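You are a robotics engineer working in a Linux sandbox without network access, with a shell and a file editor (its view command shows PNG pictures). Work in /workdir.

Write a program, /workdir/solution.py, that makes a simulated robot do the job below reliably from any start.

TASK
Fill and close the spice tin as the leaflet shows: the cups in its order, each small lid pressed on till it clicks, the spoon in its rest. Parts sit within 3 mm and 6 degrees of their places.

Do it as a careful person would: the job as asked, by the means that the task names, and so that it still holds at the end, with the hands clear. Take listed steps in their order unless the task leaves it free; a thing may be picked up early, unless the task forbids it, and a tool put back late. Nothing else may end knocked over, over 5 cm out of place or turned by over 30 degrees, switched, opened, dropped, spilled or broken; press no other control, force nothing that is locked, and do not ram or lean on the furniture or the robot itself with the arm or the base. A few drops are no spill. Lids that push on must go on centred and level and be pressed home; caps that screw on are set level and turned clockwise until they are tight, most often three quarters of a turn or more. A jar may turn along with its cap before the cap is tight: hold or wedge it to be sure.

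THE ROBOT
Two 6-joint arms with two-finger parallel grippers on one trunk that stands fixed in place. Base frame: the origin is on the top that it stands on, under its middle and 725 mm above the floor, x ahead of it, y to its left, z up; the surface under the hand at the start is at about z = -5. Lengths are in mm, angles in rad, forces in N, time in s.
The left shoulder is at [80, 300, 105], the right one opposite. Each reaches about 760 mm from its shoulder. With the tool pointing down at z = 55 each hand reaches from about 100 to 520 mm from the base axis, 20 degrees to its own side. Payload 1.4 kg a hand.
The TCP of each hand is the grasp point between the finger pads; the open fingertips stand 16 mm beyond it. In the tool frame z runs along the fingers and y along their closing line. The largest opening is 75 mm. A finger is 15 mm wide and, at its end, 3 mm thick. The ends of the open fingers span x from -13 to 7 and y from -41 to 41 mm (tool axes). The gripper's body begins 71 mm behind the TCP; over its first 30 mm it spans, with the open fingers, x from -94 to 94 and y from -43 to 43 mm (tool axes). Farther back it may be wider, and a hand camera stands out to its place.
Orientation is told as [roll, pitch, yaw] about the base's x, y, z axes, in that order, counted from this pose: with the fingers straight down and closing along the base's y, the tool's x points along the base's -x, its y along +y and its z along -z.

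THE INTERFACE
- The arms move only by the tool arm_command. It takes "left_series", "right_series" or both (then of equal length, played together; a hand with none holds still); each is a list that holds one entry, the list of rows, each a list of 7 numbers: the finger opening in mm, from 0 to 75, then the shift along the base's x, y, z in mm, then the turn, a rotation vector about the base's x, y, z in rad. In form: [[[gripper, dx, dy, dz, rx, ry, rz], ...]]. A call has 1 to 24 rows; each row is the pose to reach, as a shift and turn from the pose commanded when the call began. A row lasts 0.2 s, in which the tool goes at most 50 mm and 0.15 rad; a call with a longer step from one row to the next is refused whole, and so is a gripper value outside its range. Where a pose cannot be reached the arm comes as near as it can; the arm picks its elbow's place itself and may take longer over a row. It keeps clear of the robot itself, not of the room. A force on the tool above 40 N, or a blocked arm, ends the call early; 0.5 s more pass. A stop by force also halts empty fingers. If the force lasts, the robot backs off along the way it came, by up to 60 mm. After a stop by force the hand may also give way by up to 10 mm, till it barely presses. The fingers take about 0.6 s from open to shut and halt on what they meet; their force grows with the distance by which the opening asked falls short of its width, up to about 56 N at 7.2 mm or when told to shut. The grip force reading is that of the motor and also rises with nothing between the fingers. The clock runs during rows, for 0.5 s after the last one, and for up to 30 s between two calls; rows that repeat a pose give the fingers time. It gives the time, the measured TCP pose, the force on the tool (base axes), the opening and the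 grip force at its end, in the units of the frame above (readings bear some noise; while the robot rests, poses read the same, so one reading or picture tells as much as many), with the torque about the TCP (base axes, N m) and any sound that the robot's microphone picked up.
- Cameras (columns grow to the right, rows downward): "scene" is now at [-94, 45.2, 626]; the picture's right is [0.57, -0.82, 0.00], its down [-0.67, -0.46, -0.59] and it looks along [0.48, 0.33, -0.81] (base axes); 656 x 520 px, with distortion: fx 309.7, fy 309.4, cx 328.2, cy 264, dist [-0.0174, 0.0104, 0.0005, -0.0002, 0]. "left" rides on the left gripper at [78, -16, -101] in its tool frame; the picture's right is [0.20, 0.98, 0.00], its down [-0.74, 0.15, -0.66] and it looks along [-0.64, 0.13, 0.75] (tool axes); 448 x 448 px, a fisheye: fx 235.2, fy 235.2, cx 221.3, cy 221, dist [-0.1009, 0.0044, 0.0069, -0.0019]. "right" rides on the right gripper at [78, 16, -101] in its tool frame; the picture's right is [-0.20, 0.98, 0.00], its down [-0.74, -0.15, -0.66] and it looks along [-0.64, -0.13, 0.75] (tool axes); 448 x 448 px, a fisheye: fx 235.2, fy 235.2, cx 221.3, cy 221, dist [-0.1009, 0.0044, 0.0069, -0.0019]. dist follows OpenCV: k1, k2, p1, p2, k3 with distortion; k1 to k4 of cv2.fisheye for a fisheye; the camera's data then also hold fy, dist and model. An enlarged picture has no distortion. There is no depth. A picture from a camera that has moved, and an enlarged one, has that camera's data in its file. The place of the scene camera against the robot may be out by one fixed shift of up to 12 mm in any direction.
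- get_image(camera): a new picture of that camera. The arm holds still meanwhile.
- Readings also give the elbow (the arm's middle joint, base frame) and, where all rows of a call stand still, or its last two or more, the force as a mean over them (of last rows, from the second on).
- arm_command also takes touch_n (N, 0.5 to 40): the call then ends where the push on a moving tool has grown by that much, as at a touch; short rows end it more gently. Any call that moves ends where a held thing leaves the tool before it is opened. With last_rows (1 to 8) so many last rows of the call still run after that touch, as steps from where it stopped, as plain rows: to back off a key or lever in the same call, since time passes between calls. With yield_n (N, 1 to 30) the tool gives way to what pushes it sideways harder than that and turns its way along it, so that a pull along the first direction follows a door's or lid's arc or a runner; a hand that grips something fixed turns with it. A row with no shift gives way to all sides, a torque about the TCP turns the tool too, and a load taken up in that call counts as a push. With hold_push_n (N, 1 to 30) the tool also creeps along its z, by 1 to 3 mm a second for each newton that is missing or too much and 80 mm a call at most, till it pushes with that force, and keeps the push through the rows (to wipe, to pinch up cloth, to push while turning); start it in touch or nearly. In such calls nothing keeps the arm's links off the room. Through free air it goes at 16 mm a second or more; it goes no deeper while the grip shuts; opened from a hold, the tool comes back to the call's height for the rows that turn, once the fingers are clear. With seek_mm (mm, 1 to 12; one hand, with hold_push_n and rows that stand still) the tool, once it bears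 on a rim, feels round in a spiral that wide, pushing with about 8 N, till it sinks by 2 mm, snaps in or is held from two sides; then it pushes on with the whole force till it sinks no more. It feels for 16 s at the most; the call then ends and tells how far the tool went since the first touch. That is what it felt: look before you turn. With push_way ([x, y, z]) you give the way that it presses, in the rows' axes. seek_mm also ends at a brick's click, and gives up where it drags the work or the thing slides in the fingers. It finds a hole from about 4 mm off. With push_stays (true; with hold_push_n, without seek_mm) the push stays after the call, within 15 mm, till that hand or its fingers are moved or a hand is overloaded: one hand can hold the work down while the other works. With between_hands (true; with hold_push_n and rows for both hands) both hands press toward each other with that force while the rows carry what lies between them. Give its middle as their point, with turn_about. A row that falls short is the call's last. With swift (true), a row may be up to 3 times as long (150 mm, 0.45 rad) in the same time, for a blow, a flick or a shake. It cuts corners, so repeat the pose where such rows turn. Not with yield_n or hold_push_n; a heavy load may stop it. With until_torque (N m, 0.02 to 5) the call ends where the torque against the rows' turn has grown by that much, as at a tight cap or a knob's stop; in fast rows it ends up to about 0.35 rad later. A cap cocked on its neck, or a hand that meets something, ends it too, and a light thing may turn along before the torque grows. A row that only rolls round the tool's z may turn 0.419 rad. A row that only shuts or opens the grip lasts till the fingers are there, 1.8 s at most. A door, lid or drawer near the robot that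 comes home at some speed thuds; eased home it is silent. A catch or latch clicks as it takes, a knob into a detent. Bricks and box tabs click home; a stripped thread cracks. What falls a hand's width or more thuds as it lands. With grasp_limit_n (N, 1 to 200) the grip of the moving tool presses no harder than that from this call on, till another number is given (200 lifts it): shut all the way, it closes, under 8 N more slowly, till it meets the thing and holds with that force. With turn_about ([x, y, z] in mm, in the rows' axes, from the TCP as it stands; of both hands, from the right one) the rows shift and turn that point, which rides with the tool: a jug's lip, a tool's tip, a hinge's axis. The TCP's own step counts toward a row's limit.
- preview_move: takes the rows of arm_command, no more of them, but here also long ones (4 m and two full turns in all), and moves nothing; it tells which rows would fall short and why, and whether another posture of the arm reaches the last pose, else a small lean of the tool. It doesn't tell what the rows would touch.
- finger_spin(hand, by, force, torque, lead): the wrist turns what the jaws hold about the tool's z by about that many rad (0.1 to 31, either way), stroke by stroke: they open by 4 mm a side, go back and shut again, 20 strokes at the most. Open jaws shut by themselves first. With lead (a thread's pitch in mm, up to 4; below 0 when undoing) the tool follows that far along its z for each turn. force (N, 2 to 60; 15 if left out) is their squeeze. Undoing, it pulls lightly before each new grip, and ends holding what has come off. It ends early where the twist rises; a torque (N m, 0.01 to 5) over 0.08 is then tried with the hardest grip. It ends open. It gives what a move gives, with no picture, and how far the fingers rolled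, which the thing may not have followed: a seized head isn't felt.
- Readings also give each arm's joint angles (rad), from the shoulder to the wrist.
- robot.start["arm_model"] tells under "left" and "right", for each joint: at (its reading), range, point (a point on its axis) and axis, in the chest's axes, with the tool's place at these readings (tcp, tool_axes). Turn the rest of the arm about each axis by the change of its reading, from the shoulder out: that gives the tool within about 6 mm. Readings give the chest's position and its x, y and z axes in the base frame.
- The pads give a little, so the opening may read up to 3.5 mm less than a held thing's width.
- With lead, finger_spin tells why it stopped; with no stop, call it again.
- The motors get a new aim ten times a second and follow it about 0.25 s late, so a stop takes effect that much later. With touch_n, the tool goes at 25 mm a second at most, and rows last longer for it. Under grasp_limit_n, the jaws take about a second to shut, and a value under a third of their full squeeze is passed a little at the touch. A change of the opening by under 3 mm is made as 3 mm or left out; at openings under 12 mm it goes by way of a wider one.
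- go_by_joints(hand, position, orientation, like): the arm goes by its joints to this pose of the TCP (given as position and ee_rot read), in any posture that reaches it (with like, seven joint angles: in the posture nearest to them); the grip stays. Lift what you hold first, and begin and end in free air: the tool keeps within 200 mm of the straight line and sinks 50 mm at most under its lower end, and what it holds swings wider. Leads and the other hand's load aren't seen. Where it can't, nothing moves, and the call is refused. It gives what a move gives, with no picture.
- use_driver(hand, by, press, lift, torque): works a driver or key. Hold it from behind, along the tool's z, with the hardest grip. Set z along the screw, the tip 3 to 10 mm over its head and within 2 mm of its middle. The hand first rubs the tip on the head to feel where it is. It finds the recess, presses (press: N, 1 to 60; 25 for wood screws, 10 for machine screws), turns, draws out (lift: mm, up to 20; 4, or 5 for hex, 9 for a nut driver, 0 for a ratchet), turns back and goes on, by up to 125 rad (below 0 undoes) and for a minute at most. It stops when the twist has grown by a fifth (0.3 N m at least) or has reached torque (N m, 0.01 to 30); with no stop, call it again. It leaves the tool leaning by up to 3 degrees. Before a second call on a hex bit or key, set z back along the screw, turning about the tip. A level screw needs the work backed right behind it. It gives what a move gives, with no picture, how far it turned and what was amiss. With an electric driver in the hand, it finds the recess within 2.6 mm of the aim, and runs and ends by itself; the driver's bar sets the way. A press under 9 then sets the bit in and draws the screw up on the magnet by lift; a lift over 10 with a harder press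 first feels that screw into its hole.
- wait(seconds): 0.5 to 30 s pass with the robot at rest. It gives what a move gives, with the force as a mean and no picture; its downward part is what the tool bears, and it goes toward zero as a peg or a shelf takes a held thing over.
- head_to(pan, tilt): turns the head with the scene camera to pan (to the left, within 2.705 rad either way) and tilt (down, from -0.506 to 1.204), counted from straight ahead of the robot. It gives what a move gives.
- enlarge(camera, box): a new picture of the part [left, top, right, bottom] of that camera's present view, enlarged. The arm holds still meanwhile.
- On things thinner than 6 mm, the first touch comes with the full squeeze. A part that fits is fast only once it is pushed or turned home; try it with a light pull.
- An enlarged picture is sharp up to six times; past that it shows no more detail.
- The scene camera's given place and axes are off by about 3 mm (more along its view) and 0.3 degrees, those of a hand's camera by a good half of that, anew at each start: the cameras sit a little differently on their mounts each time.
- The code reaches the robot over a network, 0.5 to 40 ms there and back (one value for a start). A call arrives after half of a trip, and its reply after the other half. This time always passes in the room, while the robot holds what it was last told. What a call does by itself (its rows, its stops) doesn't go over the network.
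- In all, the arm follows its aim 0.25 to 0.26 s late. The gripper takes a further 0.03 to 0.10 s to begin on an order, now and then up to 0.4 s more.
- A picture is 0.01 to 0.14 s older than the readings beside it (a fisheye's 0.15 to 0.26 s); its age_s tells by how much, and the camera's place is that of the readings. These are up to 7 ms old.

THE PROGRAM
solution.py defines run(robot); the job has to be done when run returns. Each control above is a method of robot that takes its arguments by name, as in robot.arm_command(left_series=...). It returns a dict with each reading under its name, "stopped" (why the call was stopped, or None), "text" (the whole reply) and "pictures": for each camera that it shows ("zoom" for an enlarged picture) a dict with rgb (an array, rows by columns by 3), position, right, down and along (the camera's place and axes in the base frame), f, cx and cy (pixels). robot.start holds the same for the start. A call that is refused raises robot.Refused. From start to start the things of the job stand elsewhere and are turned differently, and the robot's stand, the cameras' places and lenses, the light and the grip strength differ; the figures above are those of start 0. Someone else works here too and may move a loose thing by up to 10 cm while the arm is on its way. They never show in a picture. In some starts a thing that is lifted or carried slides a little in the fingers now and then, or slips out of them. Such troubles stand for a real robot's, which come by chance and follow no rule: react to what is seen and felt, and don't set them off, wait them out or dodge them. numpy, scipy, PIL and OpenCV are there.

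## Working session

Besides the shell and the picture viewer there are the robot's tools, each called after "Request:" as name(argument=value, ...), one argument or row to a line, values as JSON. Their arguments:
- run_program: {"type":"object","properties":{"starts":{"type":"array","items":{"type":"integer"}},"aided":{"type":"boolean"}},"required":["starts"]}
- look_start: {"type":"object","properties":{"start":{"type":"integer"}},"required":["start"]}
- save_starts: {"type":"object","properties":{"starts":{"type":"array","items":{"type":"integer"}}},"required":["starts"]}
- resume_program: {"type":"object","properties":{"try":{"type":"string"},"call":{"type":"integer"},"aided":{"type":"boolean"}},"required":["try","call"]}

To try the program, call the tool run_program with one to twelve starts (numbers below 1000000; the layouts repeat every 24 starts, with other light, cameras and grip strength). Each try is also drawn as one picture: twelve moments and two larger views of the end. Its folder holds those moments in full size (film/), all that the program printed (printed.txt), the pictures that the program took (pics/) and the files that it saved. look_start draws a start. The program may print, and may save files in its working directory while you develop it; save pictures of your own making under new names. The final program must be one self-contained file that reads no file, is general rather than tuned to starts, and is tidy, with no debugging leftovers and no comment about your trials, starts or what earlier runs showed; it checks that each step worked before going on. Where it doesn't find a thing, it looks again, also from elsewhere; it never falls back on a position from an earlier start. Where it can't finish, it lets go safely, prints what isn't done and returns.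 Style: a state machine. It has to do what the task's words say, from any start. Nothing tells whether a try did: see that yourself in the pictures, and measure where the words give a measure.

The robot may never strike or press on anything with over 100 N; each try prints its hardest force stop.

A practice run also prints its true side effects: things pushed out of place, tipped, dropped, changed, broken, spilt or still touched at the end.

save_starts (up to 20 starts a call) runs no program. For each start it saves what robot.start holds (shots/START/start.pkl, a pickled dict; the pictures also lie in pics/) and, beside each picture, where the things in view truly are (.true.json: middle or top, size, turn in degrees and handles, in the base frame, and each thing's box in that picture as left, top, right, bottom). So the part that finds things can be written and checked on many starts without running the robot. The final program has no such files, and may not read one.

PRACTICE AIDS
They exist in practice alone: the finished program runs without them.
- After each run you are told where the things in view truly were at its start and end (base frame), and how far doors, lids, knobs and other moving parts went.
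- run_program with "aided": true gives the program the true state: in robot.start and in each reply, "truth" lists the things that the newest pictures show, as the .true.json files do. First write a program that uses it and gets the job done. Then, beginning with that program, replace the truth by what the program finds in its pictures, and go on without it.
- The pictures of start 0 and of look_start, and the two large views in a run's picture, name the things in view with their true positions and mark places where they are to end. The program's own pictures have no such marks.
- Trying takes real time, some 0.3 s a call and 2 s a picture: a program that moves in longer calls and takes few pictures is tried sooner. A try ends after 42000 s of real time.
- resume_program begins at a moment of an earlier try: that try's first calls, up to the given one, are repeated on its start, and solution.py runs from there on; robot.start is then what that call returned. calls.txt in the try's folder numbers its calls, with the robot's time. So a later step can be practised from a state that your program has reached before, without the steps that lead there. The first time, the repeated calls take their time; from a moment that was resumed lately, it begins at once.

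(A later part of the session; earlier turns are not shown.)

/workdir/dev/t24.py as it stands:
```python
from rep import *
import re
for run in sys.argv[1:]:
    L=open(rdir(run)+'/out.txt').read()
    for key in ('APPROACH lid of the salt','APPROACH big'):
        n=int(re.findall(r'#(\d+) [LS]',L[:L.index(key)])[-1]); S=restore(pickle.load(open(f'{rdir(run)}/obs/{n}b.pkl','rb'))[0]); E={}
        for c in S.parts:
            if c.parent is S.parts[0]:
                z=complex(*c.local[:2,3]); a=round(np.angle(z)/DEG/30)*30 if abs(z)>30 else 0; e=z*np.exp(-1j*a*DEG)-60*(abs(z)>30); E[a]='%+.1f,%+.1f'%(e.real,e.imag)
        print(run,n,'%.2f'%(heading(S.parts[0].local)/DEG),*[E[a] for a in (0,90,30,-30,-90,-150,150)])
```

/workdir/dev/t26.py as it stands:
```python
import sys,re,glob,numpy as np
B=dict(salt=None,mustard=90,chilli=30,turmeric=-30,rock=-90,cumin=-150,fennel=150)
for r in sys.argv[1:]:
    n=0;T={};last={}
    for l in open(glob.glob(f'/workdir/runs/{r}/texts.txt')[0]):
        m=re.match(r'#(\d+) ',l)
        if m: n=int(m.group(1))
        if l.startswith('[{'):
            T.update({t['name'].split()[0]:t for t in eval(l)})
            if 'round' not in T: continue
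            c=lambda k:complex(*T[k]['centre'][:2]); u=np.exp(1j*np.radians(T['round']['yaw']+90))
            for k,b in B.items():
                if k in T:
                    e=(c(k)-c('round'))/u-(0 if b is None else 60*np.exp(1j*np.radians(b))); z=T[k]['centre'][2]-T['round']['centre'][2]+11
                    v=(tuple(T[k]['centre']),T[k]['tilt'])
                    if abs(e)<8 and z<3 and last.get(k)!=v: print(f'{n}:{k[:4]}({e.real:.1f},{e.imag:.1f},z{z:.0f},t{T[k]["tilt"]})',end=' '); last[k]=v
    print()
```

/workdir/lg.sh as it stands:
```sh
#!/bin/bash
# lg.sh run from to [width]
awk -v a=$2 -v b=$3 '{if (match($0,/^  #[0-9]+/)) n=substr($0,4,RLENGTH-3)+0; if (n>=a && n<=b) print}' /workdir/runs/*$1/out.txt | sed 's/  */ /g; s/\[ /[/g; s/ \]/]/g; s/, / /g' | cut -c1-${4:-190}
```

Request:
run_program(
  starts=[30,50,51,52,53,54,55,56,57,59,72,73],
  aided=true,
)

```text
start 30: the program ran to its end; ended at 704 s after 511 calls; force stops 0; side effects: none; picture: runs/021_start30/film.png
truly, at the start (base frame, mm): round spice tin middle [281.0, 346.0, 39.0], turned -96.0 degrees; salt cup middle [221.0, 675.0, 24.0], turned -96.0 degrees; turmeric cup middle [212.0, 591.0, 24.0], turned -96.0 degrees; chilli cup middle [230.0, 759.0, 24.0], turned -96.0 degrees; mustard cup middle [204.0, 508.0, 24.0], turned -96.0 degrees; fennel cup middle [307.0, 666.0, 24.0], turned -96.0 degrees; cumin cup middle [289.0, 499.0, 24.0], turned -96.0 degrees; rock salt cup middle [298.0, 583.0, 24.0], turned -96.0 degrees; big tin lid middle [356.0, 37.0, 24.0], turned -96.0 degrees; spice spoon middle [332.0, 748.0, 13.0], turned -6.0 degrees; small cup lid middle [169.0, 207.0, 18.0], turned -96.0 degrees; small cup lid middle [238.0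, 200.0, 18.0], turned -96.0 degrees; small cup lid middle [160.0, 123.0, 18.0], turned -96.0 degrees; small cup lid middle [230.0, 116.0, 18.0], turned -96.0 degrees; small cup lid middle [151.0, 40.0, 18.0], turned -96.0 degrees; small cup lid middle [221.0, 33.0, 18.0], turned -96.0 degrees
truly, at the end (base frame, mm): round spice tin middle [281.0, 346.0, 39.0], turned -96.0 degrees; mustard cup middle [286.0, 407.0, 28.0], turned 4.0 degrees; fennel cup middle [232.0, 381.0, 28.0], turned 176.0 degrees; cumin cup middle [225.0, 321.0, 28.0], turned -101.0 degrees; rock salt cup middle [274.0, 287.0, 28.0], turned -133.0 degrees; big tin lid middle [281.0, 346.0, 82.0], turned -95.0 degrees; spice spoon middle [229.0, 351.0, 81.0], turned -95.0 degrees; small cup lid middle [281.0, 346.0, 51.0], turned -13.0 degrees; small cup lid middle [336.0, 370.0, 51.0], turned -31.0 degrees; orange t-shirt middle [292.0, -238.0, 30.0], its own corners (two of the hem, then the upper outer ends) [[213.0, -235.0, 0.0], [285.0, -233.0, -1.0], [332.0, -340.0, -1.0], [244.0, -156.0, -1.0]], the middle of its top edge [373.0, -268.0, 3.0], 21% lying open; green work board middle [315.0, 342.0, 3.0], turned -96.0 degrees; napkin middle [167.0, 962.0, -1.0], its own corners [[46.0, 1110.0, -1.0], [19.0, 851.0, -1.0], [280.0, 821.0, -1.0], [307.0, 1079.0, 0.0]], 100% lying open
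undone [] ['APPROACH>CHO@61', 'CARRY>REC@153'] cpu 156

start 50: the program ran to its end; ended at 689 s after 492 calls; force stops 0; side effects: none; picture: runs/021_start50/film.png
truly, at the start (base frame, mm): round spice tin middle [314.0, 297.0, 32.0], turned -103.0 degrees; salt cup middle [294.0, 631.0, 17.0], turned -103.0 degrees; turmeric cup middle [275.0, 549.0, 17.0], turned -103.0 degrees; chilli cup middle [312.0, 713.0, 17.0], turned -103.0 degrees; mustard cup middle [257.0, 467.0, 17.0], turned -103.0 degrees; fennel cup middle [378.0, 612.0, 17.0], turned -103.0 degrees; cumin cup middle [341.0, 448.0, 17.0], turned -103.0 degrees; rock salt cup middle [359.0, 530.0, 17.0], turned -103.0 degrees; big tin lid middle [352.0, -19.0, 17.0], turned -103.0 degrees; spice spoon middle [413.0, 690.0, 6.0], turned -13.0 degrees; small cup lid middle [186.0, 172.0, 11.0], turned -103.0 degrees; small cup lid middle [254.0, 157.0, 11.0], turned -103.0 degrees; small cup lid middle [167.0, 90.0, 11.0], turned -103.0 degrees; small cup lid middle [236.0, 75.0, 11.0], turned -103.0 degrees; small cup lid middle [149.0, 8.0, 11.0], turned -103.0 degrees; small cup lid middle [217.0, -7.0, 11.0], turned -103.0 degrees
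truly, at the end (base frame, mm): round spice tin middle [314.0, 297.0, 32.0], turned -103.0 degrees; salt cup middle [314.0, 297.0, 21.0], turned -171.0 degrees; turmeric cup middle [359.0, 256.0, 21.0], turned 150.0 degrees; chilli cup middle [371.0, 317.0, 21.0], turned -165.0 degrees; mustard cup middle [326.0, 356.0, 21.0], turned -54.0 degrees; fennel cup middle [269.0, 337.0, 21.0], turned 175.0 degrees; cumin cup middle [257.0, 279.0, 21.0], turned -135.0 degrees; rock salt cup middle [300.0, 239.0, 21.0], turned -85.0 degrees; big tin lid middle [314.0, 297.0, 75.0], turned -102.0 degrees; spice spoon middle [262.0, 309.0, 74.0], turned -103.0 degrees; small cup lid middle [326.0, 356.0, 44.0], turned -95.0 degrees; small cup lid middle [314.0, 297.0, 44.0], turned -31.0 degrees; small cup lid middle [371.0, 317.0, 44.0], turned -31.0 degrees; orange t-shirt middle [243.0, -277.0, 23.0], its own corners (two of the hem, then the upper outer ends) [[165.0, -263.0, -7.0], [238.0, -272.0, -7.0], [268.0, -384.0, -8.0], [208.0, -190.0, -8.0]], the middle of its top edge [320.0, -319.0, -4.0], 21% lying open; napkin middle [294.0, 928.0, -8.0], its own corners [[196.0, 1092.0, -8.0], [132.0, 840.0, -8.0], [386.0, 772.0, -8.0], [450.0, 1024.0, -7.0]], 100% lying open; green work board middle [348.0, 289.0, -4.0], turned -103.0 degrees
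undone [] ['CARRY>REC@447'] cpu 143

start 51: the program ran to its end; ended at 654 s after 490 calls; force stops 0; side effects: none; picture: runs/021_start51/film.png
truly, at the start (base frame, mm): round spice tin middle [297.0, 372.0, 37.0], turned -98.0 degrees; salt cup middle [250.0, 702.0, 22.0], turned -98.0 degrees; turmeric cup middle [238.0, 619.0, 22.0], turned -98.0 degrees; chilli cup middle [262.0, 786.0, 22.0], turned -98.0 degrees; mustard cup middle [226.0, 536.0, 22.0], turned -98.0 degrees; fennel cup middle [335.0, 690.0, 22.0], turned -98.0 degrees; cumin cup middle [312.0, 524.0, 22.0], turned -98.0 degrees; rock salt cup middle [323.0, 607.0, 22.0], turned -98.0 degrees; big tin lid middle [361.0, 60.0, 21.0], turned -98.0 degrees; spice spoon middle [364.0, 771.0, 10.0], turned -8.0 degrees; small cup lid middle [180.0, 237.0, 15.0], turned -98.0 degrees; small cup lid middle [250.0, 227.0, 15.0], turned -98.0 degrees; small cup lid middle [169.0, 153.0, 15.0], turned -98.0 degrees; small cup lid middle [238.0, 144.0, 15.0], turned -98.0 degrees; small cup lid middle [157.0, 70.0, 15.0], turned -98.0 degrees; small cup lid middle [226.0, 60.0, 15.0], turned -98.0 degrees
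truly, at the end (base frame, mm): round spice tin middle [297.0, 372.0, 37.0], turned -98.0 degrees; turmeric cup middle [345.0, 334.0, 26.0], turned 149.0 degrees; mustard cup middle [305.0, 432.0, 26.0], turned -50.0 degrees; fennel cup middle [250.0, 407.0, 26.0], turned 164.0 degrees; cumin cup middle [243.0, 349.0, 26.0], turned -106.0 degrees; rock salt cup middle [288.0, 313.0, 26.0], turned -32.0 degrees; big tin lid middle [298.0, 372.0, 79.0], turned -98.0 degrees; spice spoon middle [247.0, 379.0, 78.0], turned -98.0 degrees; small cup lid middle [298.0, 371.0, 48.0], turned -16.0 degrees; small cup lid middle [353.0, 394.0, 48.0], turned -31.0 degrees; small cup lid middle [288.0, 313.0, 48.0], turned -41.0 degrees; orange t-shirt middle [272.0, -235.0, 27.0], its own corners (two of the hem, then the upper outer ends) [[193.0, -228.0, -3.0], [265.0, -230.0, -3.0], [306.0, -339.0, -3.0], [229.0, -151.0, -3.0]], the middle of its top edge [351.0, -269.0, 1.0], 21% lying open; green work board middle [332.0, 367.0, 0.0], turned -98.0 degrees; napkin middle [219.0, 971.0, -4.0], its own corners [[107.0, 1125.0, -4.0], [65.0, 869.0, -4.0], [324.0, 822.0, -4.0], [366.0, 1079.0, -3.0]], 100% lying open
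undone [] [] cpu 135

start 52: the program ran to its end; ended at 668 s after 534 calls; force stops 0; side effects: none; picture: runs/021_start52/film.png
truly, at the start (base frame, mm): round spice tin middle [303.0, 321.0, 38.0], turned -100.0 degrees; salt cup middle [270.0, 654.0, 23.0], turned -100.0 degrees; turmeric cup middle [255.0, 571.0, 23.0], turned -100.0 degrees; chilli cup middle [285.0, 736.0, 23.0], turned -100.0 degrees; mustard cup middle [239.0, 488.0, 23.0], turned -100.0 degrees; fennel cup middle [355.0, 638.0, 23.0], turned -100.0 degrees; cumin cup middle [324.0, 473.0, 23.0], turned -100.0 degrees; rock salt cup middle [339.0, 555.0, 23.0], turned -100.0 degrees; big tin lid middle [354.0, 7.0, 22.0], turned -100.0 degrees; spice spoon middle [387.0, 717.0, 11.0], turned -10.0 degrees; small cup lid middle [181.0, 191.0, 16.0], turned -100.0 degrees; small cup lid middle [249.0, 178.0, 16.0], turned -100.0 degrees; small cup lid middle [165.0, 109.0, 16.0], turned -100.0 degrees; small cup lid middle [234.0, 96.0, 16.0], turned -100.0 degrees; small cup lid middle [150.0, 26.0, 16.0], turned -100.0 degrees; small cup lid middle [219.0, 13.0, 16.0], turned -100.0 degrees
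truly, at the end (base frame, mm): round spice tin middle [303.0, 321.0, 38.0], turned -100.0 degrees; salt cup middle [303.0, 321.0, 27.0], turned -166.0 degrees; turmeric cup middle [350.0, 282.0, 27.0], turned 155.0 degrees; chilli cup middle [361.0, 341.0, 27.0], turned -165.0 degrees; mustard cup middle [315.0, 381.0, 27.0], turned -46.0 degrees; fennel cup middle [257.0, 359.0, 27.0], turned 124.0 degrees; cumin cup middle [247.0, 300.0, 27.0], turned -117.0 degrees; rock salt cup middle [292.0, 262.0, 27.0], turned -87.0 degrees; big tin lid middle [304.0, 322.0, 80.0], turned -100.0 degrees; spice spoon middle [253.0, 332.0, 79.0], turned -100.0 degrees; small cup lid middle [303.0, 321.0, 50.0], turned -21.0 degrees; small cup lid middle [361.0, 341.0, 50.0], turned -41.0 degrees; orange t-shirt middle [250.0, -257.0, 29.0], its own corners (two of the hem, then the upper outer ends) [[172.0, -247.0, -2.0], [244.0, -252.0, -2.0], [280.0, -363.0, -2.0], [211.0, -171.0, -2.0]], the middle of its top edge [328.0, -295.0, 2.0], 21% lying open; green work board middle [338.0, 315.0, 1.0], turned -100.0 degrees; napkin middle [249.0, 949.0, -3.0], its own corners [[144.0, 1109.0, -3.0], [91.0, 854.0, -3.0], [347.0, 797.0, -3.0], [401.0, 1051.0, -1.0]], 100% lying open
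undone [] [] cpu 138

start 53: the program ran to its end; ended at 704 s after 558 calls; force stops 0; side effects: none; picture: runs/021_start53/film.png
truly, at the start (base frame, mm): round spice tin middle [280.0, 341.0, 39.0], turned -93.0 degrees; salt cup middle [202.0, 666.0, 24.0], turned -93.0 degrees; turmeric cup middle [198.0, 582.0, 24.0], turned -93.0 degrees; chilli cup middle [206.0, 750.0, 24.0], turned -93.0 degrees; mustard cup middle [194.0, 498.0, 24.0], turned -93.0 degrees; fennel cup middle [288.0, 662.0, 24.0], turned -93.0 degrees; cumin cup middle [280.0, 494.0, 24.0], turned -93.0 degrees; rock salt cup middle [284.0, 578.0, 24.0], turned -93.0 degrees; big tin lid middle [373.0, 36.0, 24.0], turned -93.0 degrees; spice spoon middle [309.0, 745.0, 13.0], turned -3.0 degrees; small cup lid middle [176.0, 196.0, 18.0], turned -93.0 degrees; small cup lid middle [246.0, 192.0, 18.0], turned -93.0 degrees; small cup lid middle [172.0, 112.0, 18.0], turned -93.0 degrees; small cup lid middle [242.0, 108.0, 18.0], turned -93.0 degrees; small cup lid middle [168.0, 28.0, 18.0], turned -93.0 degrees; small cup lid middle [238.0, 25.0, 18.0], turned -93.0 degrees
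truly, at the end (base frame, mm): round spice tin middle [280.0, 341.0, 39.0], turned -93.0 degrees; turmeric cup middle [329.0, 309.0, 28.0], turned 160.0 degrees; mustard cup middle [282.0, 402.0, 28.0], turned -34.0 degrees; fennel cup middle [229.0, 371.0, 28.0], turned -178.0 degrees; cumin cup middle [227.0, 313.0, 28.0], turned -121.0 degrees; rock salt cup middle [276.0, 282.0, 28.0], turned -95.0 degrees; big tin lid middle [280.0, 341.0, 82.0], turned -93.0 degrees; spice spoon middle [228.0, 346.0, 81.0], turned -93.0 degrees; small cup lid middle [281.0, 340.0, 51.0], turned -20.0 degrees; small cup lid middle [333.0, 369.0, 51.0], turned -21.0 degrees; orange t-shirt middle [326.0, -255.0, 30.0], its own corners (two of the hem, then the upper outer ends) [[247.0, -257.0, -1.0], [319.0, -251.0, -1.0], [372.0, -355.0, -1.0], [274.0, -176.0, -1.0]], the middle of its top edge [409.0, -280.0, 3.0], 21% lying open; green work board middle [315.0, 339.0, 3.0], turned -93.0 degrees; napkin middle [136.0, 937.0, -1.0], its own corners [[7.0, 1078.0, -1.0], [-6.0, 818.0, -1.0], [257.0, 801.0, -1.0], [270.0, 1061.0, 0.0]], 100% lying open
undone [] ['CARRY>REC@216'] cpu 147

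start 54: the program ran to its end; ended at 645 s after 485 calls; force stops 0; side effects: none; picture: runs/021_start54/film.png
truly, at the start (base frame, mm): round spice tin middle [281.0, 346.0, 38.0], turned -96.0 degrees; salt cup middle [221.0, 675.0, 23.0], turned -96.0 degrees; turmeric cup middle [212.0, 591.0, 23.0], turned -96.0 degrees; chilli cup middle [230.0, 759.0, 23.0], turned -96.0 degrees; mustard cup middle [204.0, 508.0, 23.0], turned -96.0 degrees; fennel cup middle [307.0, 666.0, 23.0], turned -96.0 degrees; cumin cup middle [289.0, 499.0, 23.0], turned -96.0 degrees; rock salt cup middle [298.0, 583.0, 23.0], turned -96.0 degrees; big tin lid middle [356.0, 37.0, 23.0], turned -96.0 degrees; spice spoon middle [332.0, 748.0, 12.0], turned -6.0 degrees; small cup lid middle [169.0, 207.0, 17.0], turned -96.0 degrees; small cup lid middle [238.0, 200.0, 17.0], turned -96.0 degrees; small cup lid middle [160.0, 123.0, 17.0], turned -96.0 degrees; small cup lid middle [230.0, 116.0, 17.0], turned -96.0 degrees; small cup lid middle [151.0, 40.0, 17.0], turned -96.0 degrees; small cup lid middle [221.0, 33.0, 17.0], turned -96.0 degrees
truly, at the end (base frame, mm): round spice tin middle [281.0, 346.0, 38.0], turned -96.0 degrees; mustard cup middle [287.0, 405.0, 27.0], turned -47.0 degrees; fennel cup middle [232.0, 380.0, 27.0], turned 175.0 degrees; cumin cup middle [227.0, 321.0, 27.0], turned -101.0 degrees; rock salt cup middle [275.0, 287.0, 27.0], turned -86.0 degrees; big tin lid middle [281.0, 347.0, 81.0], turned -94.0 degrees; spice spoon middle [229.0, 350.0, 80.0], turned -94.0 degrees; small cup lid middle [282.0, 346.0, 50.0], turned -10.0 degrees; small cup lid middle [335.0, 370.0, 50.0], turned -26.0 degrees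; orange t-shirt middle [292.0, -238.0, 29.0], its own corners (two of the hem, then the upper outer ends) [[213.0, -235.0, -1.0], [285.0, -233.0, -2.0], [332.0, -340.0, -2.0], [244.0, -156.0, -2.0]], the middle of its top edge [373.0, -268.0, 2.0], 21% lying open; green work board middle [315.0, 342.0, 2.0], turned -96.0 degrees; napkin middle [167.0, 962.0, -2.0], its own corners [[46.0, 1110.0, -2.0], [19.0, 851.0, -2.0], [280.0, 821.0, -2.0], [307.0, 1079.0, -1.0]], 100% lying open
undone [] [] cpu 132

start 55: the program ran to its end; ended at 643 s after 524 calls; force stops 0; side effects: none; picture: runs/021_start55/film.png
truly, at the start (base frame, mm): round spice tin middle [304.0, 253.0, 32.0], turned -102.0 degrees; salt cup middle [281.0, 586.0, 17.0], turned -102.0 degrees; turmeric cup middle [263.0, 504.0, 17.0], turned -102.0 degrees; chilli cup middle [299.0, 669.0, 17.0], turned -102.0 degrees; mustard cup middle [246.0, 422.0, 17.0], turned -102.0 degrees; fennel cup middle [365.0, 568.0, 17.0], turned -102.0 degrees; cumin cup middle [330.0, 404.0, 17.0], turned -102.0 degrees; rock salt cup middle [347.0, 486.0, 17.0], turned -102.0 degrees; big tin lid middle [346.0, -63.0, 16.0], turned -102.0 degrees; spice spoon middle [399.0, 647.0, 5.0], turned -12.0 degrees; small cup lid middle [178.0, 127.0, 10.0], turned -102.0 degrees; small cup lid middle [246.0, 112.0, 10.0], turned -102.0 degrees; small cup lid middle [160.0, 45.0, 10.0], turned -102.0 degrees; small cup lid middle [229.0, 30.0, 10.0], turned -102.0 degrees; small cup lid middle [143.0, -37.0, 10.0], turned -102.0 degrees; small cup lid middle [211.0, -52.0, 10.0], turned -102.0 degrees
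truly, at the end (base frame, mm): round spice tin middle [304.0, 253.0, 32.0], turned -102.0 degrees; salt cup middle [304.0, 253.0, 21.0], turned 176.0 degrees; turmeric cup middle [348.0, 213.0, 21.0], turned 151.0 degrees; chilli cup middle [362.0, 271.0, 21.0], turned -159.0 degrees; mustard cup middle [318.0, 312.0, 21.0], turned -19.0 degrees; fennel cup middle [260.0, 293.0, 21.0], turned 176.0 degrees; cumin cup middle [248.0, 234.0, 21.0], turned -128.0 degrees; rock salt cup middle [292.0, 195.0, 21.0], turned -84.0 degrees; big tin lid middle [304.0, 253.0, 74.0], turned -102.0 degrees; spice spoon middle [254.0, 264.0, 73.0], turned -102.0 degrees; small cup lid middle [318.0, 312.0, 43.0], turned -74.0 degrees; small cup lid middle [304.0, 253.0, 43.0], turned -39.0 degrees; small cup lid middle [362.0, 271.0, 43.0], turned -24.0 degrees; orange t-shirt middle [234.0, -341.0, 22.0], its own corners (two of the hem, then the upper outer ends) [[156.0, -329.0, -8.0], [228.0, -336.0, -8.0], [261.0, -448.0, -8.0], [196.0, -254.0, -8.0]], the middle of its top edge [311.0, -381.0, -4.0], 21% lying open; napkin middle [256.0, 865.0, -9.0], its own corners [[154.0, 1027.0, -9.0], [96.0, 773.0, -9.0], [352.0, 711.0, -9.0], [410.0, 964.0, -8.0]], 100% lying open; green work board middle [339.0, 246.0, -5.0], turned -102.0 degrees
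undone [] [] cpu 131

start 56: the program ran to its end; ended at 693 s after 558 calls; force stops 0; side effects: none; picture: runs/021_start56/film.png
truly, at the start (base frame, mm): round spice tin middle [286.0, 302.0, 39.0], turned -102.0 degrees; salt cup middle [261.0, 636.0, 24.0], turned -102.0 degrees; turmeric cup middle [244.0, 554.0, 24.0], turned -102.0 degrees; chilli cup middle [279.0, 718.0, 24.0], turned -102.0 degrees; mustard cup middle [227.0, 471.0, 24.0], turned -102.0 degrees; fennel cup middle [345.0, 618.0, 24.0], turned -102.0 degrees; cumin cup middle [311.0, 454.0, 24.0], turned -102.0 degrees; rock salt cup middle [328.0, 536.0, 24.0], turned -102.0 degrees; big tin lid middle [329.0, -13.0, 23.0], turned -102.0 degrees; small cup lid middle [160.0, 176.0, 17.0], turned -102.0 degrees; small cup lid middle [229.0, 161.0, 17.0], turned -102.0 degrees; small cup lid middle [143.0, 93.0, 17.0], turned -102.0 degrees; small cup lid middle [211.0, 79.0, 17.0], turned -102.0 degrees; small cup lid middle [125.0, 11.0, 17.0], turned -102.0 degrees; small cup lid middle [194.0, -3.0, 17.0], turned -102.0 degrees; small cup lid middle [108.0, -71.0, 17.0], turned -102.0 degrees
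truly, at the end (base frame, mm): round spice tin middle [286.0, 302.0, 39.0], turned -102.0 degrees; salt cup middle [287.0, 303.0, 28.0], turned -173.0 degrees; turmeric cup middle [330.0, 262.0, 28.0], turned 151.0 degrees; chilli cup middle [344.0, 320.0, 28.0], turned -170.0 degrees; mustard cup middle [300.0, 361.0, 28.0], turned -45.0 degrees; fennel cup middle [241.0, 342.0, 28.0], turned 172.0 degrees; cumin cup middle [230.0, 284.0, 28.0], turned -128.0 degrees; rock salt cup middle [274.0, 244.0, 28.0], turned -89.0 degrees; big tin lid middle [286.0, 303.0, 81.0], turned -101.0 degrees; spice spoon middle [235.0, 313.0, 80.0], turned -102.0 degrees; small cup lid middle [300.0, 361.0, 50.0], turned -98.0 degrees; small cup lid middle [287.0, 303.0, 50.0], turned -28.0 degrees; orange t-shirt middle [221.0, -264.0, 29.0], its own corners (two of the hem, then the upper outer ends) [[143.0, -251.0, -1.0], [215.0, -259.0, -1.0], [247.0, -371.0, -1.0], [184.0, -177.0, -1.0]], the middle of its top edge [297.0, -305.0, 3.0], 21% lying open; green work board middle [320.0, 295.0, 2.0], turned -102.0 degrees; napkin middle [259.0, 942.0, -2.0], its own corners [[159.0, 1105.0, -2.0], [97.0, 852.0, -2.0], [352.0, 786.0, -2.0], [413.0, 1039.0, -1.0]], 100% lying open
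undone [] [] cpu 140

start 57: the program ran to its end; ended at 619 s after 485 calls; force stops 0; side effects: none; picture: runs/021_start57/film.png
truly, at the start (base frame, mm): round spice tin middle [262.0, 275.0, 35.0], turned -98.0 degrees; salt cup middle [217.0, 606.0, 20.0], turned -98.0 degrees; turmeric cup middle [204.0, 522.0, 20.0], turned -98.0 degrees; chilli cup middle [229.0, 689.0, 20.0], turned -98.0 degrees; mustard cup middle [192.0, 439.0, 20.0], turned -98.0 degrees; fennel cup middle [302.0, 593.0, 20.0], turned -98.0 degrees; cumin cup middle [278.0, 427.0, 20.0], turned -98.0 degrees; rock salt cup middle [290.0, 510.0, 20.0], turned -98.0 degrees; big tin lid middle [325.0, -38.0, 20.0], turned -98.0 degrees; spice spoon middle [331.0, 674.0, 9.0], turned -8.0 degrees; small cup lid middle [145.0, 140.0, 14.0], turned -98.0 degrees; small cup lid middle [214.0, 130.0, 14.0], turned -98.0 degrees; small cup lid middle [133.0, 57.0, 14.0], turned -98.0 degrees; small cup lid middle [202.0, 47.0, 14.0], turned -98.0 degrees; small cup lid middle [121.0, -26.0, 14.0], turned -98.0 degrees; small cup lid middle [190.0, -36.0, 14.0], turned -98.0 degrees
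truly, at the end (base frame, mm): round spice tin middle [263.0, 274.0, 35.0], turned -98.0 degrees; salt cup middle [263.0, 273.0, 24.0], turned -177.0 degrees; turmeric cup middle [310.0, 237.0, 24.0], turned 154.0 degrees; mustard cup middle [271.0, 335.0, 24.0], turned -21.0 degrees; fennel cup middle [216.0, 310.0, 24.0], turned 164.0 degrees; cumin cup middle [207.0, 252.0, 24.0], turned -126.0 degrees; rock salt cup middle [254.0, 216.0, 24.0], turned -81.0 degrees; big tin lid middle [263.0, 275.0, 78.0], turned -98.0 degrees; spice spoon middle [212.0, 281.0, 77.0], turned -98.0 degrees; orange t-shirt middle [244.0, -326.0, 26.0], its own corners (two of the hem, then the upper outer ends) [[165.0, -320.0, -4.0], [238.0, -321.0, -4.0], [280.0, -430.0, -5.0], [200.0, -243.0, -5.0]], the middle of its top edge [324.0, -360.0, -1.0], 21% lying open; napkin middle [174.0, 878.0, -5.0], its own corners [[60.0, 1032.0, -5.0], [21.0, 774.0, -5.0], [281.0, 732.0, -5.0], [319.0, 989.0, -4.0]], 100% lying open; green work board middle [297.0, 269.0, -1.0], turned -98.0 degrees
undone [] [] cpu 120

start 59: the program ran to its end; ended at 606 s after 455 calls; force stops 0; side effects: none; picture: runs/021_start59/film.png
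truly, at the start (base frame, mm): round spice tin middle [278.0, 291.0, 34.0], turned -97.0 degrees; salt cup middle [222.0, 620.0, 19.0], turned -97.0 degrees; turmeric cup middle [212.0, 537.0, 19.0], turned -97.0 degrees; chilli cup middle [231.0, 704.0, 19.0], turned -97.0 degrees; mustard cup middle [203.0, 453.0, 19.0], turned -97.0 degrees; fennel cup middle [307.0, 611.0, 19.0], turned -97.0 degrees; cumin cup middle [288.0, 444.0, 19.0], turned -97.0 degrees; rock salt cup middle [298.0, 527.0, 19.0], turned -97.0 degrees; big tin lid middle [350.0, -19.0, 18.0], turned -97.0 degrees; spice spoon middle [334.0, 692.0, 7.0], turned -7.0 degrees; small cup lid middle [164.0, 153.0, 12.0], turned -97.0 degrees; small cup lid middle [234.0, 145.0, 12.0], turned -97.0 degrees; small cup lid middle [155.0, 69.0, 12.0], turned -97.0 degrees; small cup lid middle [224.0, 61.0, 12.0], turned -97.0 degrees; small cup lid middle [145.0, -14.0, 12.0], turned -97.0 degrees; small cup lid middle [215.0, -22.0, 12.0], turned -97.0 degrees
truly, at the end (base frame, mm): round spice tin middle [278.0, 291.0, 34.0], turned -97.0 degrees; salt cup middle [279.0, 291.0, 23.0], turned -173.0 degrees; turmeric cup middle [327.0, 255.0, 23.0], turned 147.0 degrees; chilli cup middle [332.0, 315.0, 23.0], turned -163.0 degrees; mustard cup middle [284.0, 351.0, 23.0], turned -22.0 degrees; fennel cup middle [229.0, 326.0, 23.0], turned 168.0 degrees; cumin cup middle [223.0, 267.0, 23.0], turned -117.0 degrees; rock salt cup middle [272.0, 231.0, 23.0], turned -88.0 degrees; big tin lid middle [278.0, 291.0, 76.0], turned -96.0 degrees; spice spoon middle [226.0, 297.0, 75.0], turned -96.0 degrees; small cup lid middle [279.0, 291.0, 45.0], turned -17.0 degrees; orange t-shirt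 middle [264.0, -315.0, 25.0], its own corners (two of the hem, then the upper outer ends) [[185.0, -311.0, -6.0], [257.0, -311.0, -6.0], [301.0, -419.0, -6.0], [219.0, -233.0, -6.0]], the middle of its top edge [344.0, -348.0, -2.0], 21% lying open; napkin middle [178.0, 888.0, -7.0], its own corners [[62.0, 1040.0, -7.0], [26.0, 782.0, -7.0], [287.0, 743.0, -7.0], [322.0, 1001.0, -6.0]], 100% lying open; green work board middle [312.0, 287.0, -3.0], turned -97.0 degrees
undone [] ['APPROACH>SEE@293'] cpu 120

start 72: the program ran to its end; ended at 660 s after 510 calls; force stops 0; side effects: none; picture: runs/021_start72/film.png
truly, at the start (base frame, mm): round spice tin middle [268.0, 364.0, 36.0], turned -91.0 degrees; salt cup middle [182.0, 687.0, 21.0], turned -91.0 degrees; turmeric cup middle [180.0, 603.0, 21.0], turned -91.0 degrees; chilli cup middle [184.0, 771.0, 21.0], turned -91.0 degrees; mustard cup middle [178.0, 519.0, 21.0], turned -91.0 degrees; fennel cup middle [268.0, 685.0, 21.0], turned -91.0 degrees; cumin cup middle [264.0, 517.0, 21.0], turned -91.0 degrees; rock salt cup middle [266.0, 601.0, 21.0], turned -91.0 degrees; big tin lid middle [368.0, 62.0, 20.0], turned -91.0 degrees; spice spoon middle [287.0, 769.0, 9.0], turned -1.0 degrees; small cup lid middle [167.0, 216.0, 14.0], turned -91.0 degrees; small cup lid middle [237.0, 215.0, 14.0], turned -91.0 degrees; small cup lid middle [165.0, 132.0, 14.0], turned -91.0 degrees; small cup lid middle [235.0, 131.0, 14.0], turned -91.0 degrees; small cup lid middle [164.0, 48.0, 14.0], turned -91.0 degrees; small cup lid middle [234.0, 47.0, 14.0], turned -91.0 degrees
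truly, at the end (base frame, mm): round spice tin middle [268.0, 364.0, 36.0], turned -91.0 degrees; mustard cup middle [269.0, 424.0, 25.0], turned -37.0 degrees; fennel cup middle [217.0, 394.0, 25.0], turned 179.0 degrees; cumin cup middle [216.0, 336.0, 25.0], turned -81.0 degrees; rock salt cup middle [267.0, 304.0, 25.0], turned -79.0 degrees; big tin lid middle [268.0, 364.0, 78.0], turned -91.0 degrees; spice spoon middle [217.0, 365.0, 77.0], turned -91.0 degrees; small cup lid middle [269.0, 365.0, 47.0], turned 17.0 degrees; small cup lid middle [321.0, 393.0, 47.0], turned -23.0 degrees; orange t-shirt middle [330.0, -236.0, 26.0], its own corners (two of the hem, then the upper outer ends) [[251.0, -240.0, -4.0], [323.0, -232.0, -4.0], [379.0, -335.0, -4.0], [276.0, -159.0, -4.0]], the middle of its top edge [414.0, -259.0, 0.0], 21% lying open; green work board middle [303.0, 363.0, -1.0], turned -91.0 degrees; napkin middle [106.0, 950.0, -5.0], its own corners [[-26.0, 1087.0, -5.0], [-32.0, 827.0, -5.0], [231.0, 818.0, -5.0], [236.0, 1078.0, -4.0]], 100% lying open
undone [] [] cpu 135

start 73: the program ran to its end; ended at 686 s after 536 calls; force stops 0; side effects: none; picture: runs/021_start73/film.png
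truly, at the start (base frame, mm): round spice tin middle [316.0, 338.0, 40.0], turned -102.0 degrees; salt cup middle [294.0, 672.0, 25.0], turned -102.0 degrees; turmeric cup middle [276.0, 590.0, 25.0], turned -102.0 degrees; chilli cup middle [311.0, 754.0, 25.0], turned -102.0 degrees; mustard cup middle [258.0, 508.0, 25.0], turned -102.0 degrees; fennel cup middle [378.0, 654.0, 25.0], turned -102.0 degrees; cumin cup middle [342.0, 489.0, 25.0], turned -102.0 degrees; rock salt cup middle [360.0, 571.0, 25.0], turned -102.0 degrees; big tin lid middle [357.0, 22.0, 24.0], turned -102.0 degrees; spice spoon middle [412.0, 732.0, 13.0], turned -12.0 degrees; small cup lid middle [189.0, 212.0, 18.0], turned -102.0 degrees; small cup lid middle [258.0, 198.0, 18.0], turned -102.0 degrees; small cup lid middle [172.0, 130.0, 18.0], turned -102.0 degrees; small cup lid middle [240.0, 115.0, 18.0], turned -102.0 degrees; small cup lid middle [154.0, 48.0, 18.0], turned -102.0 degrees; small cup lid middle [222.0, 33.0, 18.0], turned -102.0 degrees
truly, at the end (base frame, mm): round spice tin middle [361.0, 304.0, 40.0], turned -103.0 degrees; salt cup middle [360.0, 304.0, 29.0], turned -170.0 degrees; turmeric cup middle [405.0, 263.0, 29.0], turned 144.0 degrees; chilli cup middle [419.0, 322.0, 29.0], turned -160.0 degrees; mustard cup middle [375.0, 363.0, 29.0], turned -70.0 degrees; fennel cup middle [318.0, 346.0, 29.0], turned 164.0 degrees; rock salt cup middle [348.0, 246.0, 29.0], turned 10.0 degrees; big tin lid middle [362.0, 305.0, 82.0], turned -103.0 degrees; spice spoon middle [312.0, 317.0, 81.0], turned -102.0 degrees; small cup lid middle [375.0, 363.0, 51.0], turned -116.0 degrees; small cup lid middle [360.0, 304.0, 51.0], turned -126.0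 degrees; small cup lid middle [419.0, 322.0, 51.0], turned -41.0 degrees; orange t-shirt middle [245.0, -257.0, 30.0], its own corners (two of the hem, then the upper outer ends) [[167.0, -244.0, 0.0], [239.0, -252.0, 0.0], [271.0, -364.0, 0.0], [209.0, -170.0, 0.0]], the middle of its top edge [321.0, -298.0, 4.0], 21% lying open; green work board middle [350.0, 331.0, 3.0], turned -102.0 degrees; napkin middle [285.0, 949.0, -1.0], its own corners [[185.0, 1112.0, -1.0], [123.0, 859.0, -1.0], [378.0, 793.0, -1.0], [440.0, 1045.0, 0.0]], 100% lying open
undone [] [] cpu 139
```

```bash
cd /workdir; python3 dev/ev.py 021 | grep -v "^ check\|^ slide" | cut -c1-200; cat > dev/t28.py <<'E'
import sys,re,glob,numpy as np
# jumps of things that are not held
for r in sys.argv[1:]:
    n=0;T={}
    for l in open(glob.glob(f'/workdir/runs/{r}/texts.txt')[0]):
        m=re.match(r'#(\d+) ',l)
        if m: n=int(m.group(1))
        if l.startswith('[{'):
            for t in eval(l):
                k=t['name'].split()[0]
                if k=='round' and (k not in T or np.abs(np.subtract(T[k]['centre'],t['centre'])).max()>1.5): print(r,n,t['centre'],t['yaw']); T[k]=t
E
python3 dev/t28.py 021_start73
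```

```text
== 021_start30 The tin is filled and closed.
 snap [8, 16, 11, 11, 11, 13, 16] maxF {'SET_D': '17@465', 'PRESS': '17@435'} miss 3
   @153 CARRY, rock salt cup: a move ended early: stopped in row 6 (left hand): the held thing left the tool; the comm
   @172 slid CARRY rock salt cup [-0.3 -0.2 -5.2 -0.1 -0.7 -0. ]
 true 0.0 1.8 0.4 2.0 1.0 1.3 0.5 big 0.0 1 spoon (-0.2+0.4j) 0.0
== 021_start50 The tin is filled and closed.
 snap [13, 20, 8, 11, 17, 16, 16] maxF {'SET_D': '13@433', 'PRESS': '20@254'} miss 0
   @447 CARRY, spoon: as it lies in the fingers, it can't be brought to its place
 true 0.0 1.6 2.5 1.1 0.7 0.6 1.4 big 0.0 1 spoon (-1.4+0.9j) -1.0
== 021_start51 The tin is filled and closed.
 snap [10, 13, 11, 16, 11, 11, 16] maxF {'SET_D': '12@444', 'PRESS': '16@413'} miss 0
 true 1.4 0.7 0.6 1.3 0.8 1.7 2.0 big 1.0 0 spoon (0.5-0.2j) 0.0
== 021_start52 The tin is filled and closed.
 snap [11, 9, 15, 11, 12, 12, 16] maxF {'SET_D': '15@484', 'PRESS': '16@441'} miss 0
   @105 slid CARRY chilli cup [ 2.4 -0.2 -1.9  0.5  2.4 -0.3]
 true 0.0 1.8 1.7 1.1 0.6 0.6 0.6 big 1.4 0 spoon 1j 0.0
== 021_start53 The tin is filled and closed.
 snap [16, 9, 13, 12, 9, 17, 17] maxF {'SET_D': '12@504', 'PRESS': '17@434'} miss 0
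   @43 slid CARRY salt cup [-1.  -0.1 -4.8  0.1 -0.9 -0. ]
   @216 CARRY, fennel cup: a move ended early: stopped in row 5 (left hand): the held thing left the tool; the command
   @418 slid CARRY lid of the cumin cup [-0.6 -0.1  0.  -0.2 -1.9  0. ]
   @548 slid CARRY spoon [-1.1  0.  -1.4 -0.1 -0.2  0.1]
 true 1.4 1.6 0.9 1.5 1.3 0.9 2.8 big 0.0 0 spoon (-0.2+2.3j) 0.0
== 021_start54 The tin is filled and closed.
 snap [11, 14, 11, 10, 9, 19, 13] maxF {'SET_D': '13@435', 'PRESS': '19@366'} miss 0
 true 1.0 0.7 0.9 0.5 0.7 1.0 1.3 big 1.0 2 spoon (-0.1-0.6j) 0.0
== 021_start55 The tin is filled and closed.
 snap [10, 13, 13, 13, 15, 13, 12] maxF {'SET_D': '16@495', 'PRESS': '15@394'} miss 0
 true 0.0 1.6 1.1 0.6 0.8 1.2 0.6 big 0.0 0 spoon (0.8+0.4j) 0.0
== 021_start56 The tin is filled and closed.
 snap [10, 18, 12, 14, 17, 6, 8] maxF {'SET_D': '14@499', 'PRESS': '18@295'} miss 2
   @538 slid CARRY spoon [-1.4  0.  -1.4 -0.  -0.1  0.3]
 true 1.4 1.6 1.1 0.6 0.8 1.2 0.4 big 1.0 1 spoon 0.1j -1.0
== 021_start57 The tin is filled and closed.
 snap [18, 17, 14, 14, 13, 13, 16] maxF {'SET_D': '13@454', 'PRESS': '18@239'} miss 0
 true 1.0 1.6 1.6 0.3 1.6 0.6 1.0 big 1.0 0 spoon (0.7-1.2j) 0.0
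== 021_start59 The tin is filled and closed.
 snap [11, 12, 15, 14, 16, 15, 14] maxF {'SET_D': '15@423', 'PRESS': '16@343'} miss 1
   @306 slid CARRY lid of the turmeric cup [-0.5  0.   0.2 -0.2 -1.5  0. ]
 true 1.0 1.4 1.4 1.1 1.4 0.6 1.5 big 0.0 1 spoon (-0.3+0.5j) 0.0
== 021_start72 The tin is filled and closed.
 snap [16, 10, 9, 17, 18, 15, 14] maxF {'SET_D': '13@466', 'PRESS': '18@370'} miss 0
   @293 slid CARRY lid of the chilli cup [-0.6  0.   0.2 -0.2 -1.8  0.1]
 true 1.4 0.0 0.5 1.2 0.0 1.2 1.0 big 0.0 0 spoon (1+0.1j) 0.0
== 021_start73 The tin is filled and closed.
 snap [12, 13, 13, 13, 13, 12, 12] maxF {'PRESS': '13@374'} miss 4
 true 1.0 0.7 0.8 0.1 0.7 1.5 1.4 big 1.4 0 spoon (0.6+0.4j) 1.0
021_start73 2 [316.0, 338.0, 40.0] -102.0
021_start73 13 [361.0, 304.0, 40.0] -103.0
```

```bash
cd /workdir; python3 dev/t26.py 021_start53 | tr ' ' '\n' | grep fenn | tr '\n' ' '; echo; awk '/^ALIGN lid of the fennel/{p=1} /^APPROACH big/{p=0} p' runs/021_start53/out.txt | sed 's/  */ /g; s/\[ /[/g; s/ \]/]/g; s/, / /g' | cut -c1-170; cd dev;  python3 t24.py 021_start53 021_start50; grep -n "def kit" -A14 geo.py
```

```text
248:fenn(0.4,-1.7,z0,t0) 436:fenn(-0.6,-1.7,z0,t0) 471:fenn(-0.5,-2.7,z0,t0) 
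ALIGN lid of the fennel cup cpu130
 #454 t579 4r g0 [-3.7 2.7 -5.8 0.1 -0.3 -0.1] p [228.3 365.3 76.8] F [1.5 0.2 0.1] o 11.9 
 #455 L T:97 c0:76 c1:65 c2:89 c3:81 c4:80 l0:94 l1:99 l2:99 l3:98 l4:99 l6:96 l5:93 seat[0.6 -0.7 8.6 0.2 0. 0.3] hand[0. -0.1 -0.5 0.4 -0.2 -0.1]
 #456 t581 3r g0 [-0.7 0.8 0.4 -0.2 -0.1 -0.3] p [227.3 367.1 76.9] F [0.7 0.4 0.3] o 11.9 
 #457 L T:97 c0:80 c1:68 c2:85 c3:87 c4:79 l0:93 l1:98 l2:99 l3:95 l4:96 l6:95 l5:87 c6:58 seat[-0.4 0.9 8.7 -0.1 -0. -0.2] hand[0. -0.1 -0.3 0.4 -0.3 -0.1]
 #458 t582 3r g0 [0.4 -0.9 0.3 0.1 0. 0.2] p [227.8 366.3 76.9] F [0.3 0.1 -0.9] o 11.9 
 #459 L T:97 c0:78 c1:71 c2:85 c3:86 c4:74 c6:66 l0:95 l1:98 l2:99 l3:96 l4:97 l6:96 l5:90 seat[-0.3 0.8 8.6 -0.1 -0.1 -0.] hand[0. -0.1 -0.3 0.4 -0.3 -0.1]
 #460 t584 3r g0 [0.3 -0.8 0.4 0.1 0.2 0.] p [228.0 366.6 76.7] F [-1.6 -0.6 -0.1] o 11.9 
 #461 L T:97 c0:81 c1:68 c2:85 c3:85 c4:75 l0:96 l1:99 l2:98 l3:96 l4:98 l6:96 l5:86 c6:64 seat[-0.1 0.9 8.5 -0.2 -0.1 -0.] hand[0. -0. -0.3 0.3 -0.3 -0.]
 #462 t586 3r g0 [0.1 -0.9 0.5 0.2 0.1 0.] p [228.7 365.1 76.7] F [-0.9 0.3 -0.8] o 11.9 
 #463 L T:96 c0:81 c1:67 c2:91 c3:72 c4:75 l0:96 l1:98 l2:99 l3:96 l4:98 l6:94 l5:93 c6:63 seat[0.5 -0.2 8.3 0.1 0.1 -0.] hand[0.1 -0. -0.4 0.3 -0.3 -0.]
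PRESS lid of the fennel cup cpu132
 #464 t587 4r g0 [-0.6 0.3 -6.3 -0.1 -0.1 0.] p [228.6 364.6 71.8] F [0.3 0.8 0.7] o 11.9 
 #465 L T:95 c0:80 c2:87 c3:75 c4:78 l0:94 l1:98 l2:99 l3:97 l4:99 l6:95 l5:94 c6:62 c1:67 seat[0.4 -0.7 3.6 0.2 0.1 -0.] hand[-0. -0.1 -0.3 0.4 -0.3 -0.1]
 #466 t589 3r g0 [-0.2 0.5 -2. -0.1 -0.1 0.] p [227.8 365.7 69.3] F [-0.7 -0.5 0.5] o 11.9 
 #467 t590 3r g0 [0.2 -0. -2. 0. -0.1 -0.1] p [228.3 365.5 68.4] F [0.7 0.6 6.5] o 11.9 
 #468 t591 3r g0 [-0.1 0.1 -2. -0.1 0.1 -0.1] p [228.2 365.6 68.0] F [0.0 0.7 10.9] o 11.9 
 #469 t592 3r g0 [-0. 0. -2. -0. 0.1 -0.1] p [227.8 365.6 66.6] F [-0.4 0.5 17.2] o 11.9 ['heard: snap']
 #470 t594 4r g0 [0.1 -0.4 5.6 0.1 -0. 0.1] p [227.9 365.5 67.9] F [-1.0 -0.7 -1.8] o 11.9 
CENTRE lid of the fennel cup cpu133
 #471 L T:94 c0:83 c2:84 c3:85 c4:85 l0:96 l1:99 l2:99 l3:96 l4:97 l6:94 l5:93 c1:63 seat[0.4 0.5 -0.3 -0. -0.2 -0.3] hand[0.1 -0.1 -0.4 0.4 -0.1 -0.1]
RELEASE lid of the fennel cup cpu133
 #472 t595 2r g24 [0. 0. 0. 0. 0. 0.] p [227.9 365.5 67.9] F [-0.9 -0.5 -0.2] o 23.8 
 #473 t597 9r g24 [0.2 -0.3 48. 0. 0. 0.] p [229.6 365.5 116.8] F [-1.7 0.2 -1.5] o 23.8 
CHECK lid of the fennel cup cpu133
 #474 L T:95 c0:96 c2:78 c3:79 c4:65 l0:97 l1:98 l2:98 l3:96 l4:99 l6:99 l5:92 c6:60 c1:59 seat[0.2 0.4 -0.2 -0.1 0.1 -0.3]
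CHOOSE cpu133
021_start53 248 -2.39 +1.2,+0.9 +1.1,-0.8 +0.7,+0.1 +0.1,-0.2 -0.4,-0.2 -1.2,-0.1 -0.6,+0.7
021_start53 474 -2.46 +0.9,-0.4 +1.5,-0.3 -1.0,+0.4 +0.0,-0.3 -1.0,-1.1 -1.6,+1.1 -0.7,+2.0
021_start50 201 -12.47 +1.0,+0.2 +1.2,+0.7 -0.0,+0.3 +0.9,+0.6 -0.4,-0.1 -0.4,+0.7 -0.4,-0.2
021_start50 402 -12.46 +0.6,+0.2 -0.6,+0.4 -0.0,+1.3 +0.6,-0.7 -0.3,-1.2 -1.0,+0.6 -0.3,+0.5
34:def kit(truth):
35-    A=np.array([KIT[NM[t['name']]] for t in truth if t['name'] in NM],float); B=np.array([t['centre'][:2] for t in truth if t['name'] in NM])
36-    a=(A-A.mean(0))@[1,1j]; b=(B-B.mean(0))@[1,1j]; yaw=np.angle((b*a.conj()).sum())
37-    c=np.array([*B.mean(0),0])-rz(yaw)@[*A.mean(0),0]; c[2]=truth[0]['foot_top_z'][0]
38-    return c,yaw,{k:c+rz(yaw)@[*v,0] for k,v in KIT.items()}
39-def proj(p,X,t=None,R=None):
40-    t=p['position'] if t is None else t; R=p['R'] if R is None else R
41-    v=(X-t)@R; z=np.maximum(v[...,2],1e-3)
42-    return np.stack([p['cx']+p['f']*v[...,0]/z,p['cy']+p['f']*v[...,1]/z],-1)
43-def circ(c,r,n=180):
44-    a=np.arange(n)*2*np.pi/n; return c+r*np.stack([np.cos(a),np.sin(a),0*a],-1)
45-RIM={'tin':(94,64),'big':(95,11),'cup':(29,34),'lid':(28.5,7)}
46-def kind(k): return k if k in('tin','big') else 'lid' if k[0]=='l' else 'cup'
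47-def draw(im,uv,col=(255,0,255),s=1):
48-    for u in uv:
```

```bash
cd /workdir; ./lg.sh 021_start50 439 462 150 | grep -v "^ #[0-9]* t.* [3-5]r"; cat > dev/t29.py <<'E'
import sys,re,glob,numpy as np
# moves of things on the mat by the person
for d in sorted(sum([glob.glob(f'/workdir/runs/{a}*') for a in sys.argv[1:]],[])):
    n=0;T={};first=None;told=set()
    for l in open(d+'/texts.txt'):
        m=re.match(r'#(\d+) ',l)
        if m: n=int(m.group(1))
        if l.startswith('[{'):
            for t in eval(l):
                k=t['name'].split()[0]
                if 'centre' not in t or k=='small' or 'tilt' not in t: continue
                if k in T and abs(T[k]['centre'][2]-t['centre'][2])<7 and np.abs(np.subtract(T[k]['centre'],t['centre'])).max()>12 and t['foot_top_z'][0]<11: print(d[-11:],n,k,np.subtract(t['centre'],T[k]['centre']),t['yaw']-T[k]['yaw'])
                T[k]=t
E
python3 dev/t29.py 017 018 019 020 021
```

```text
 #439 t605 18r g60 [85.2 394.4 -77. -1.3 -8.4 19.3] p [397.9 694.2 59.7] F [0.1 -0.7 -0.7] o 59.8 
 #440 L S:98 hand[-13.1 0.8 -32.4 -4.6 -0.3 -9.2]
 plan lean 25 tip [-32.5 0. 3.9] open 60 yaw -3 skew 10
GRASP spoon cpu132
 #442 L S:92 hand[-2.2 0.7 -4.2 -4. -0.2 -9.1]
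 #444 L S:92 hand[0.6 1.6 0.3 -4.1 -0. -9.1]
 #447 L S:91 seat[185.4 407.2 -56.8 -0.7 -0.2 99.6] hand[-1.3 -0.3 0.3 0. -0.2 0.2]
CARRY spoon cpu132
CARRY spoon: as it lies in the fingers it can't be brought to its place
 aim cost inf yaw -103 slide 0 gap 2.6 own 69 margin 0.02
RECOVER spoon cpu132
PUT_BACK spoon cpu132
 #448 t618 11r g0 [0.3 2.1 -1.3 -0.1 1.2 -10.1] p [399.3 695.0 33.8] F [2.3 2.4 0.0] o 11.1 
 #450 t620 2r g19 [0. 0. 0. 0. 0. 0.] p [400.3 696.0 25.0] F [2.1 2.8 0.2] o 19.1 
 #451 t622 8r g19 [0.2 -0.6 31.4 -0. -0. 0.] p [401.3 695.7 58.3] F [-2.6 -3.4 -0.9] o 19.1 
SEEK spoon cpu132
 #452 L S:94 hand[-17. -1.1 -30.5 -0.1 -0.4 -0.]
 #453 S B:97 S:78 hand[-16.9 -1.1 -30.9 -0. -0.5 -0.1]
CHOOSE cpu132
APPROACH spoon cpu132
 #454 t633 8r g60 [-3.6 0.1 0.3 -1.2 -5.3 -0.3] p [396.3 694.5 56.9] F [3.4 3.3 1.8] o 60.1 
 #455 L S:88 hand[-15.7 1.5 -30.1 0.3 -0.3 -0.]
 plan lean 30 tip [-32.5 0. 4.2] open 60 yaw -13 skew 0
GRASP spoon cpu140
 #457 L S:90 hand[-2.9 -2. -3.3 0.2 0.2 0.3]
 #459 L S:85 hand[0.1 -0.4 0.4 0.2 0.2 -0.1]
 #462 L S:98 seat[184.9 402.9 -56. -0.4 -0.6 90.2] hand[-0.7 -0.5 -0.5 0.2 -0.3 0.3]
PUT_BACK spoon cpu141
/017_start0 245 fennel [-83.  27.   0.] -1.0
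/017_start0 310 fennel [-31. 322.  -6.] -252.0
/017_start9 13 round [80. -2.  0.] 0.0
/017_start9 178 round [-35. 168.   0.] 2.0
/017_start9 178 salt [-34. 166.   0.] 1.0
/017_start9 178 turmeric [-33. 169.   0.] 2.0
/017_start9 178 chilli [-35. 169.   0.] 1.0
/017_start9 178 mustard [-37. 166.   0.] 5.0
/017_start9 178 cumin [-50. 104.   0.] 36.0
/017_start9 183 round [15. 13.  0.] -6.0
/017_start9 183 salt [16. 12.  0.] -7.0
/017_start9 183 chilli [17.  7.  0.] -5.0
/017_start9 183 mustard [21. 11.  0.] -6.0
/017_start9 188 round [28. 20.  0.] -2.0
/017_start9 188 salt [28. 20.  1.] 10.0
/017_start9 188 turmeric [28. 20.  0.] -6.0
/017_start9 188 chilli [30. 19.  0.] -2.0
/017_start9 188 mustard [30. 20.  0.] -4.0
/017_start9 188 rock [23. 22.  0.] 25.0
019_start28 128 rock [78.  0.  0.] 1.0
020_start27 127 turmeric [ 14. -67.   0.] 1.0
021_start30 61 mustard [ 12. -28.   0.] 0.0
021_start73 13 round [ 45. -34.   0.] -1.0
```

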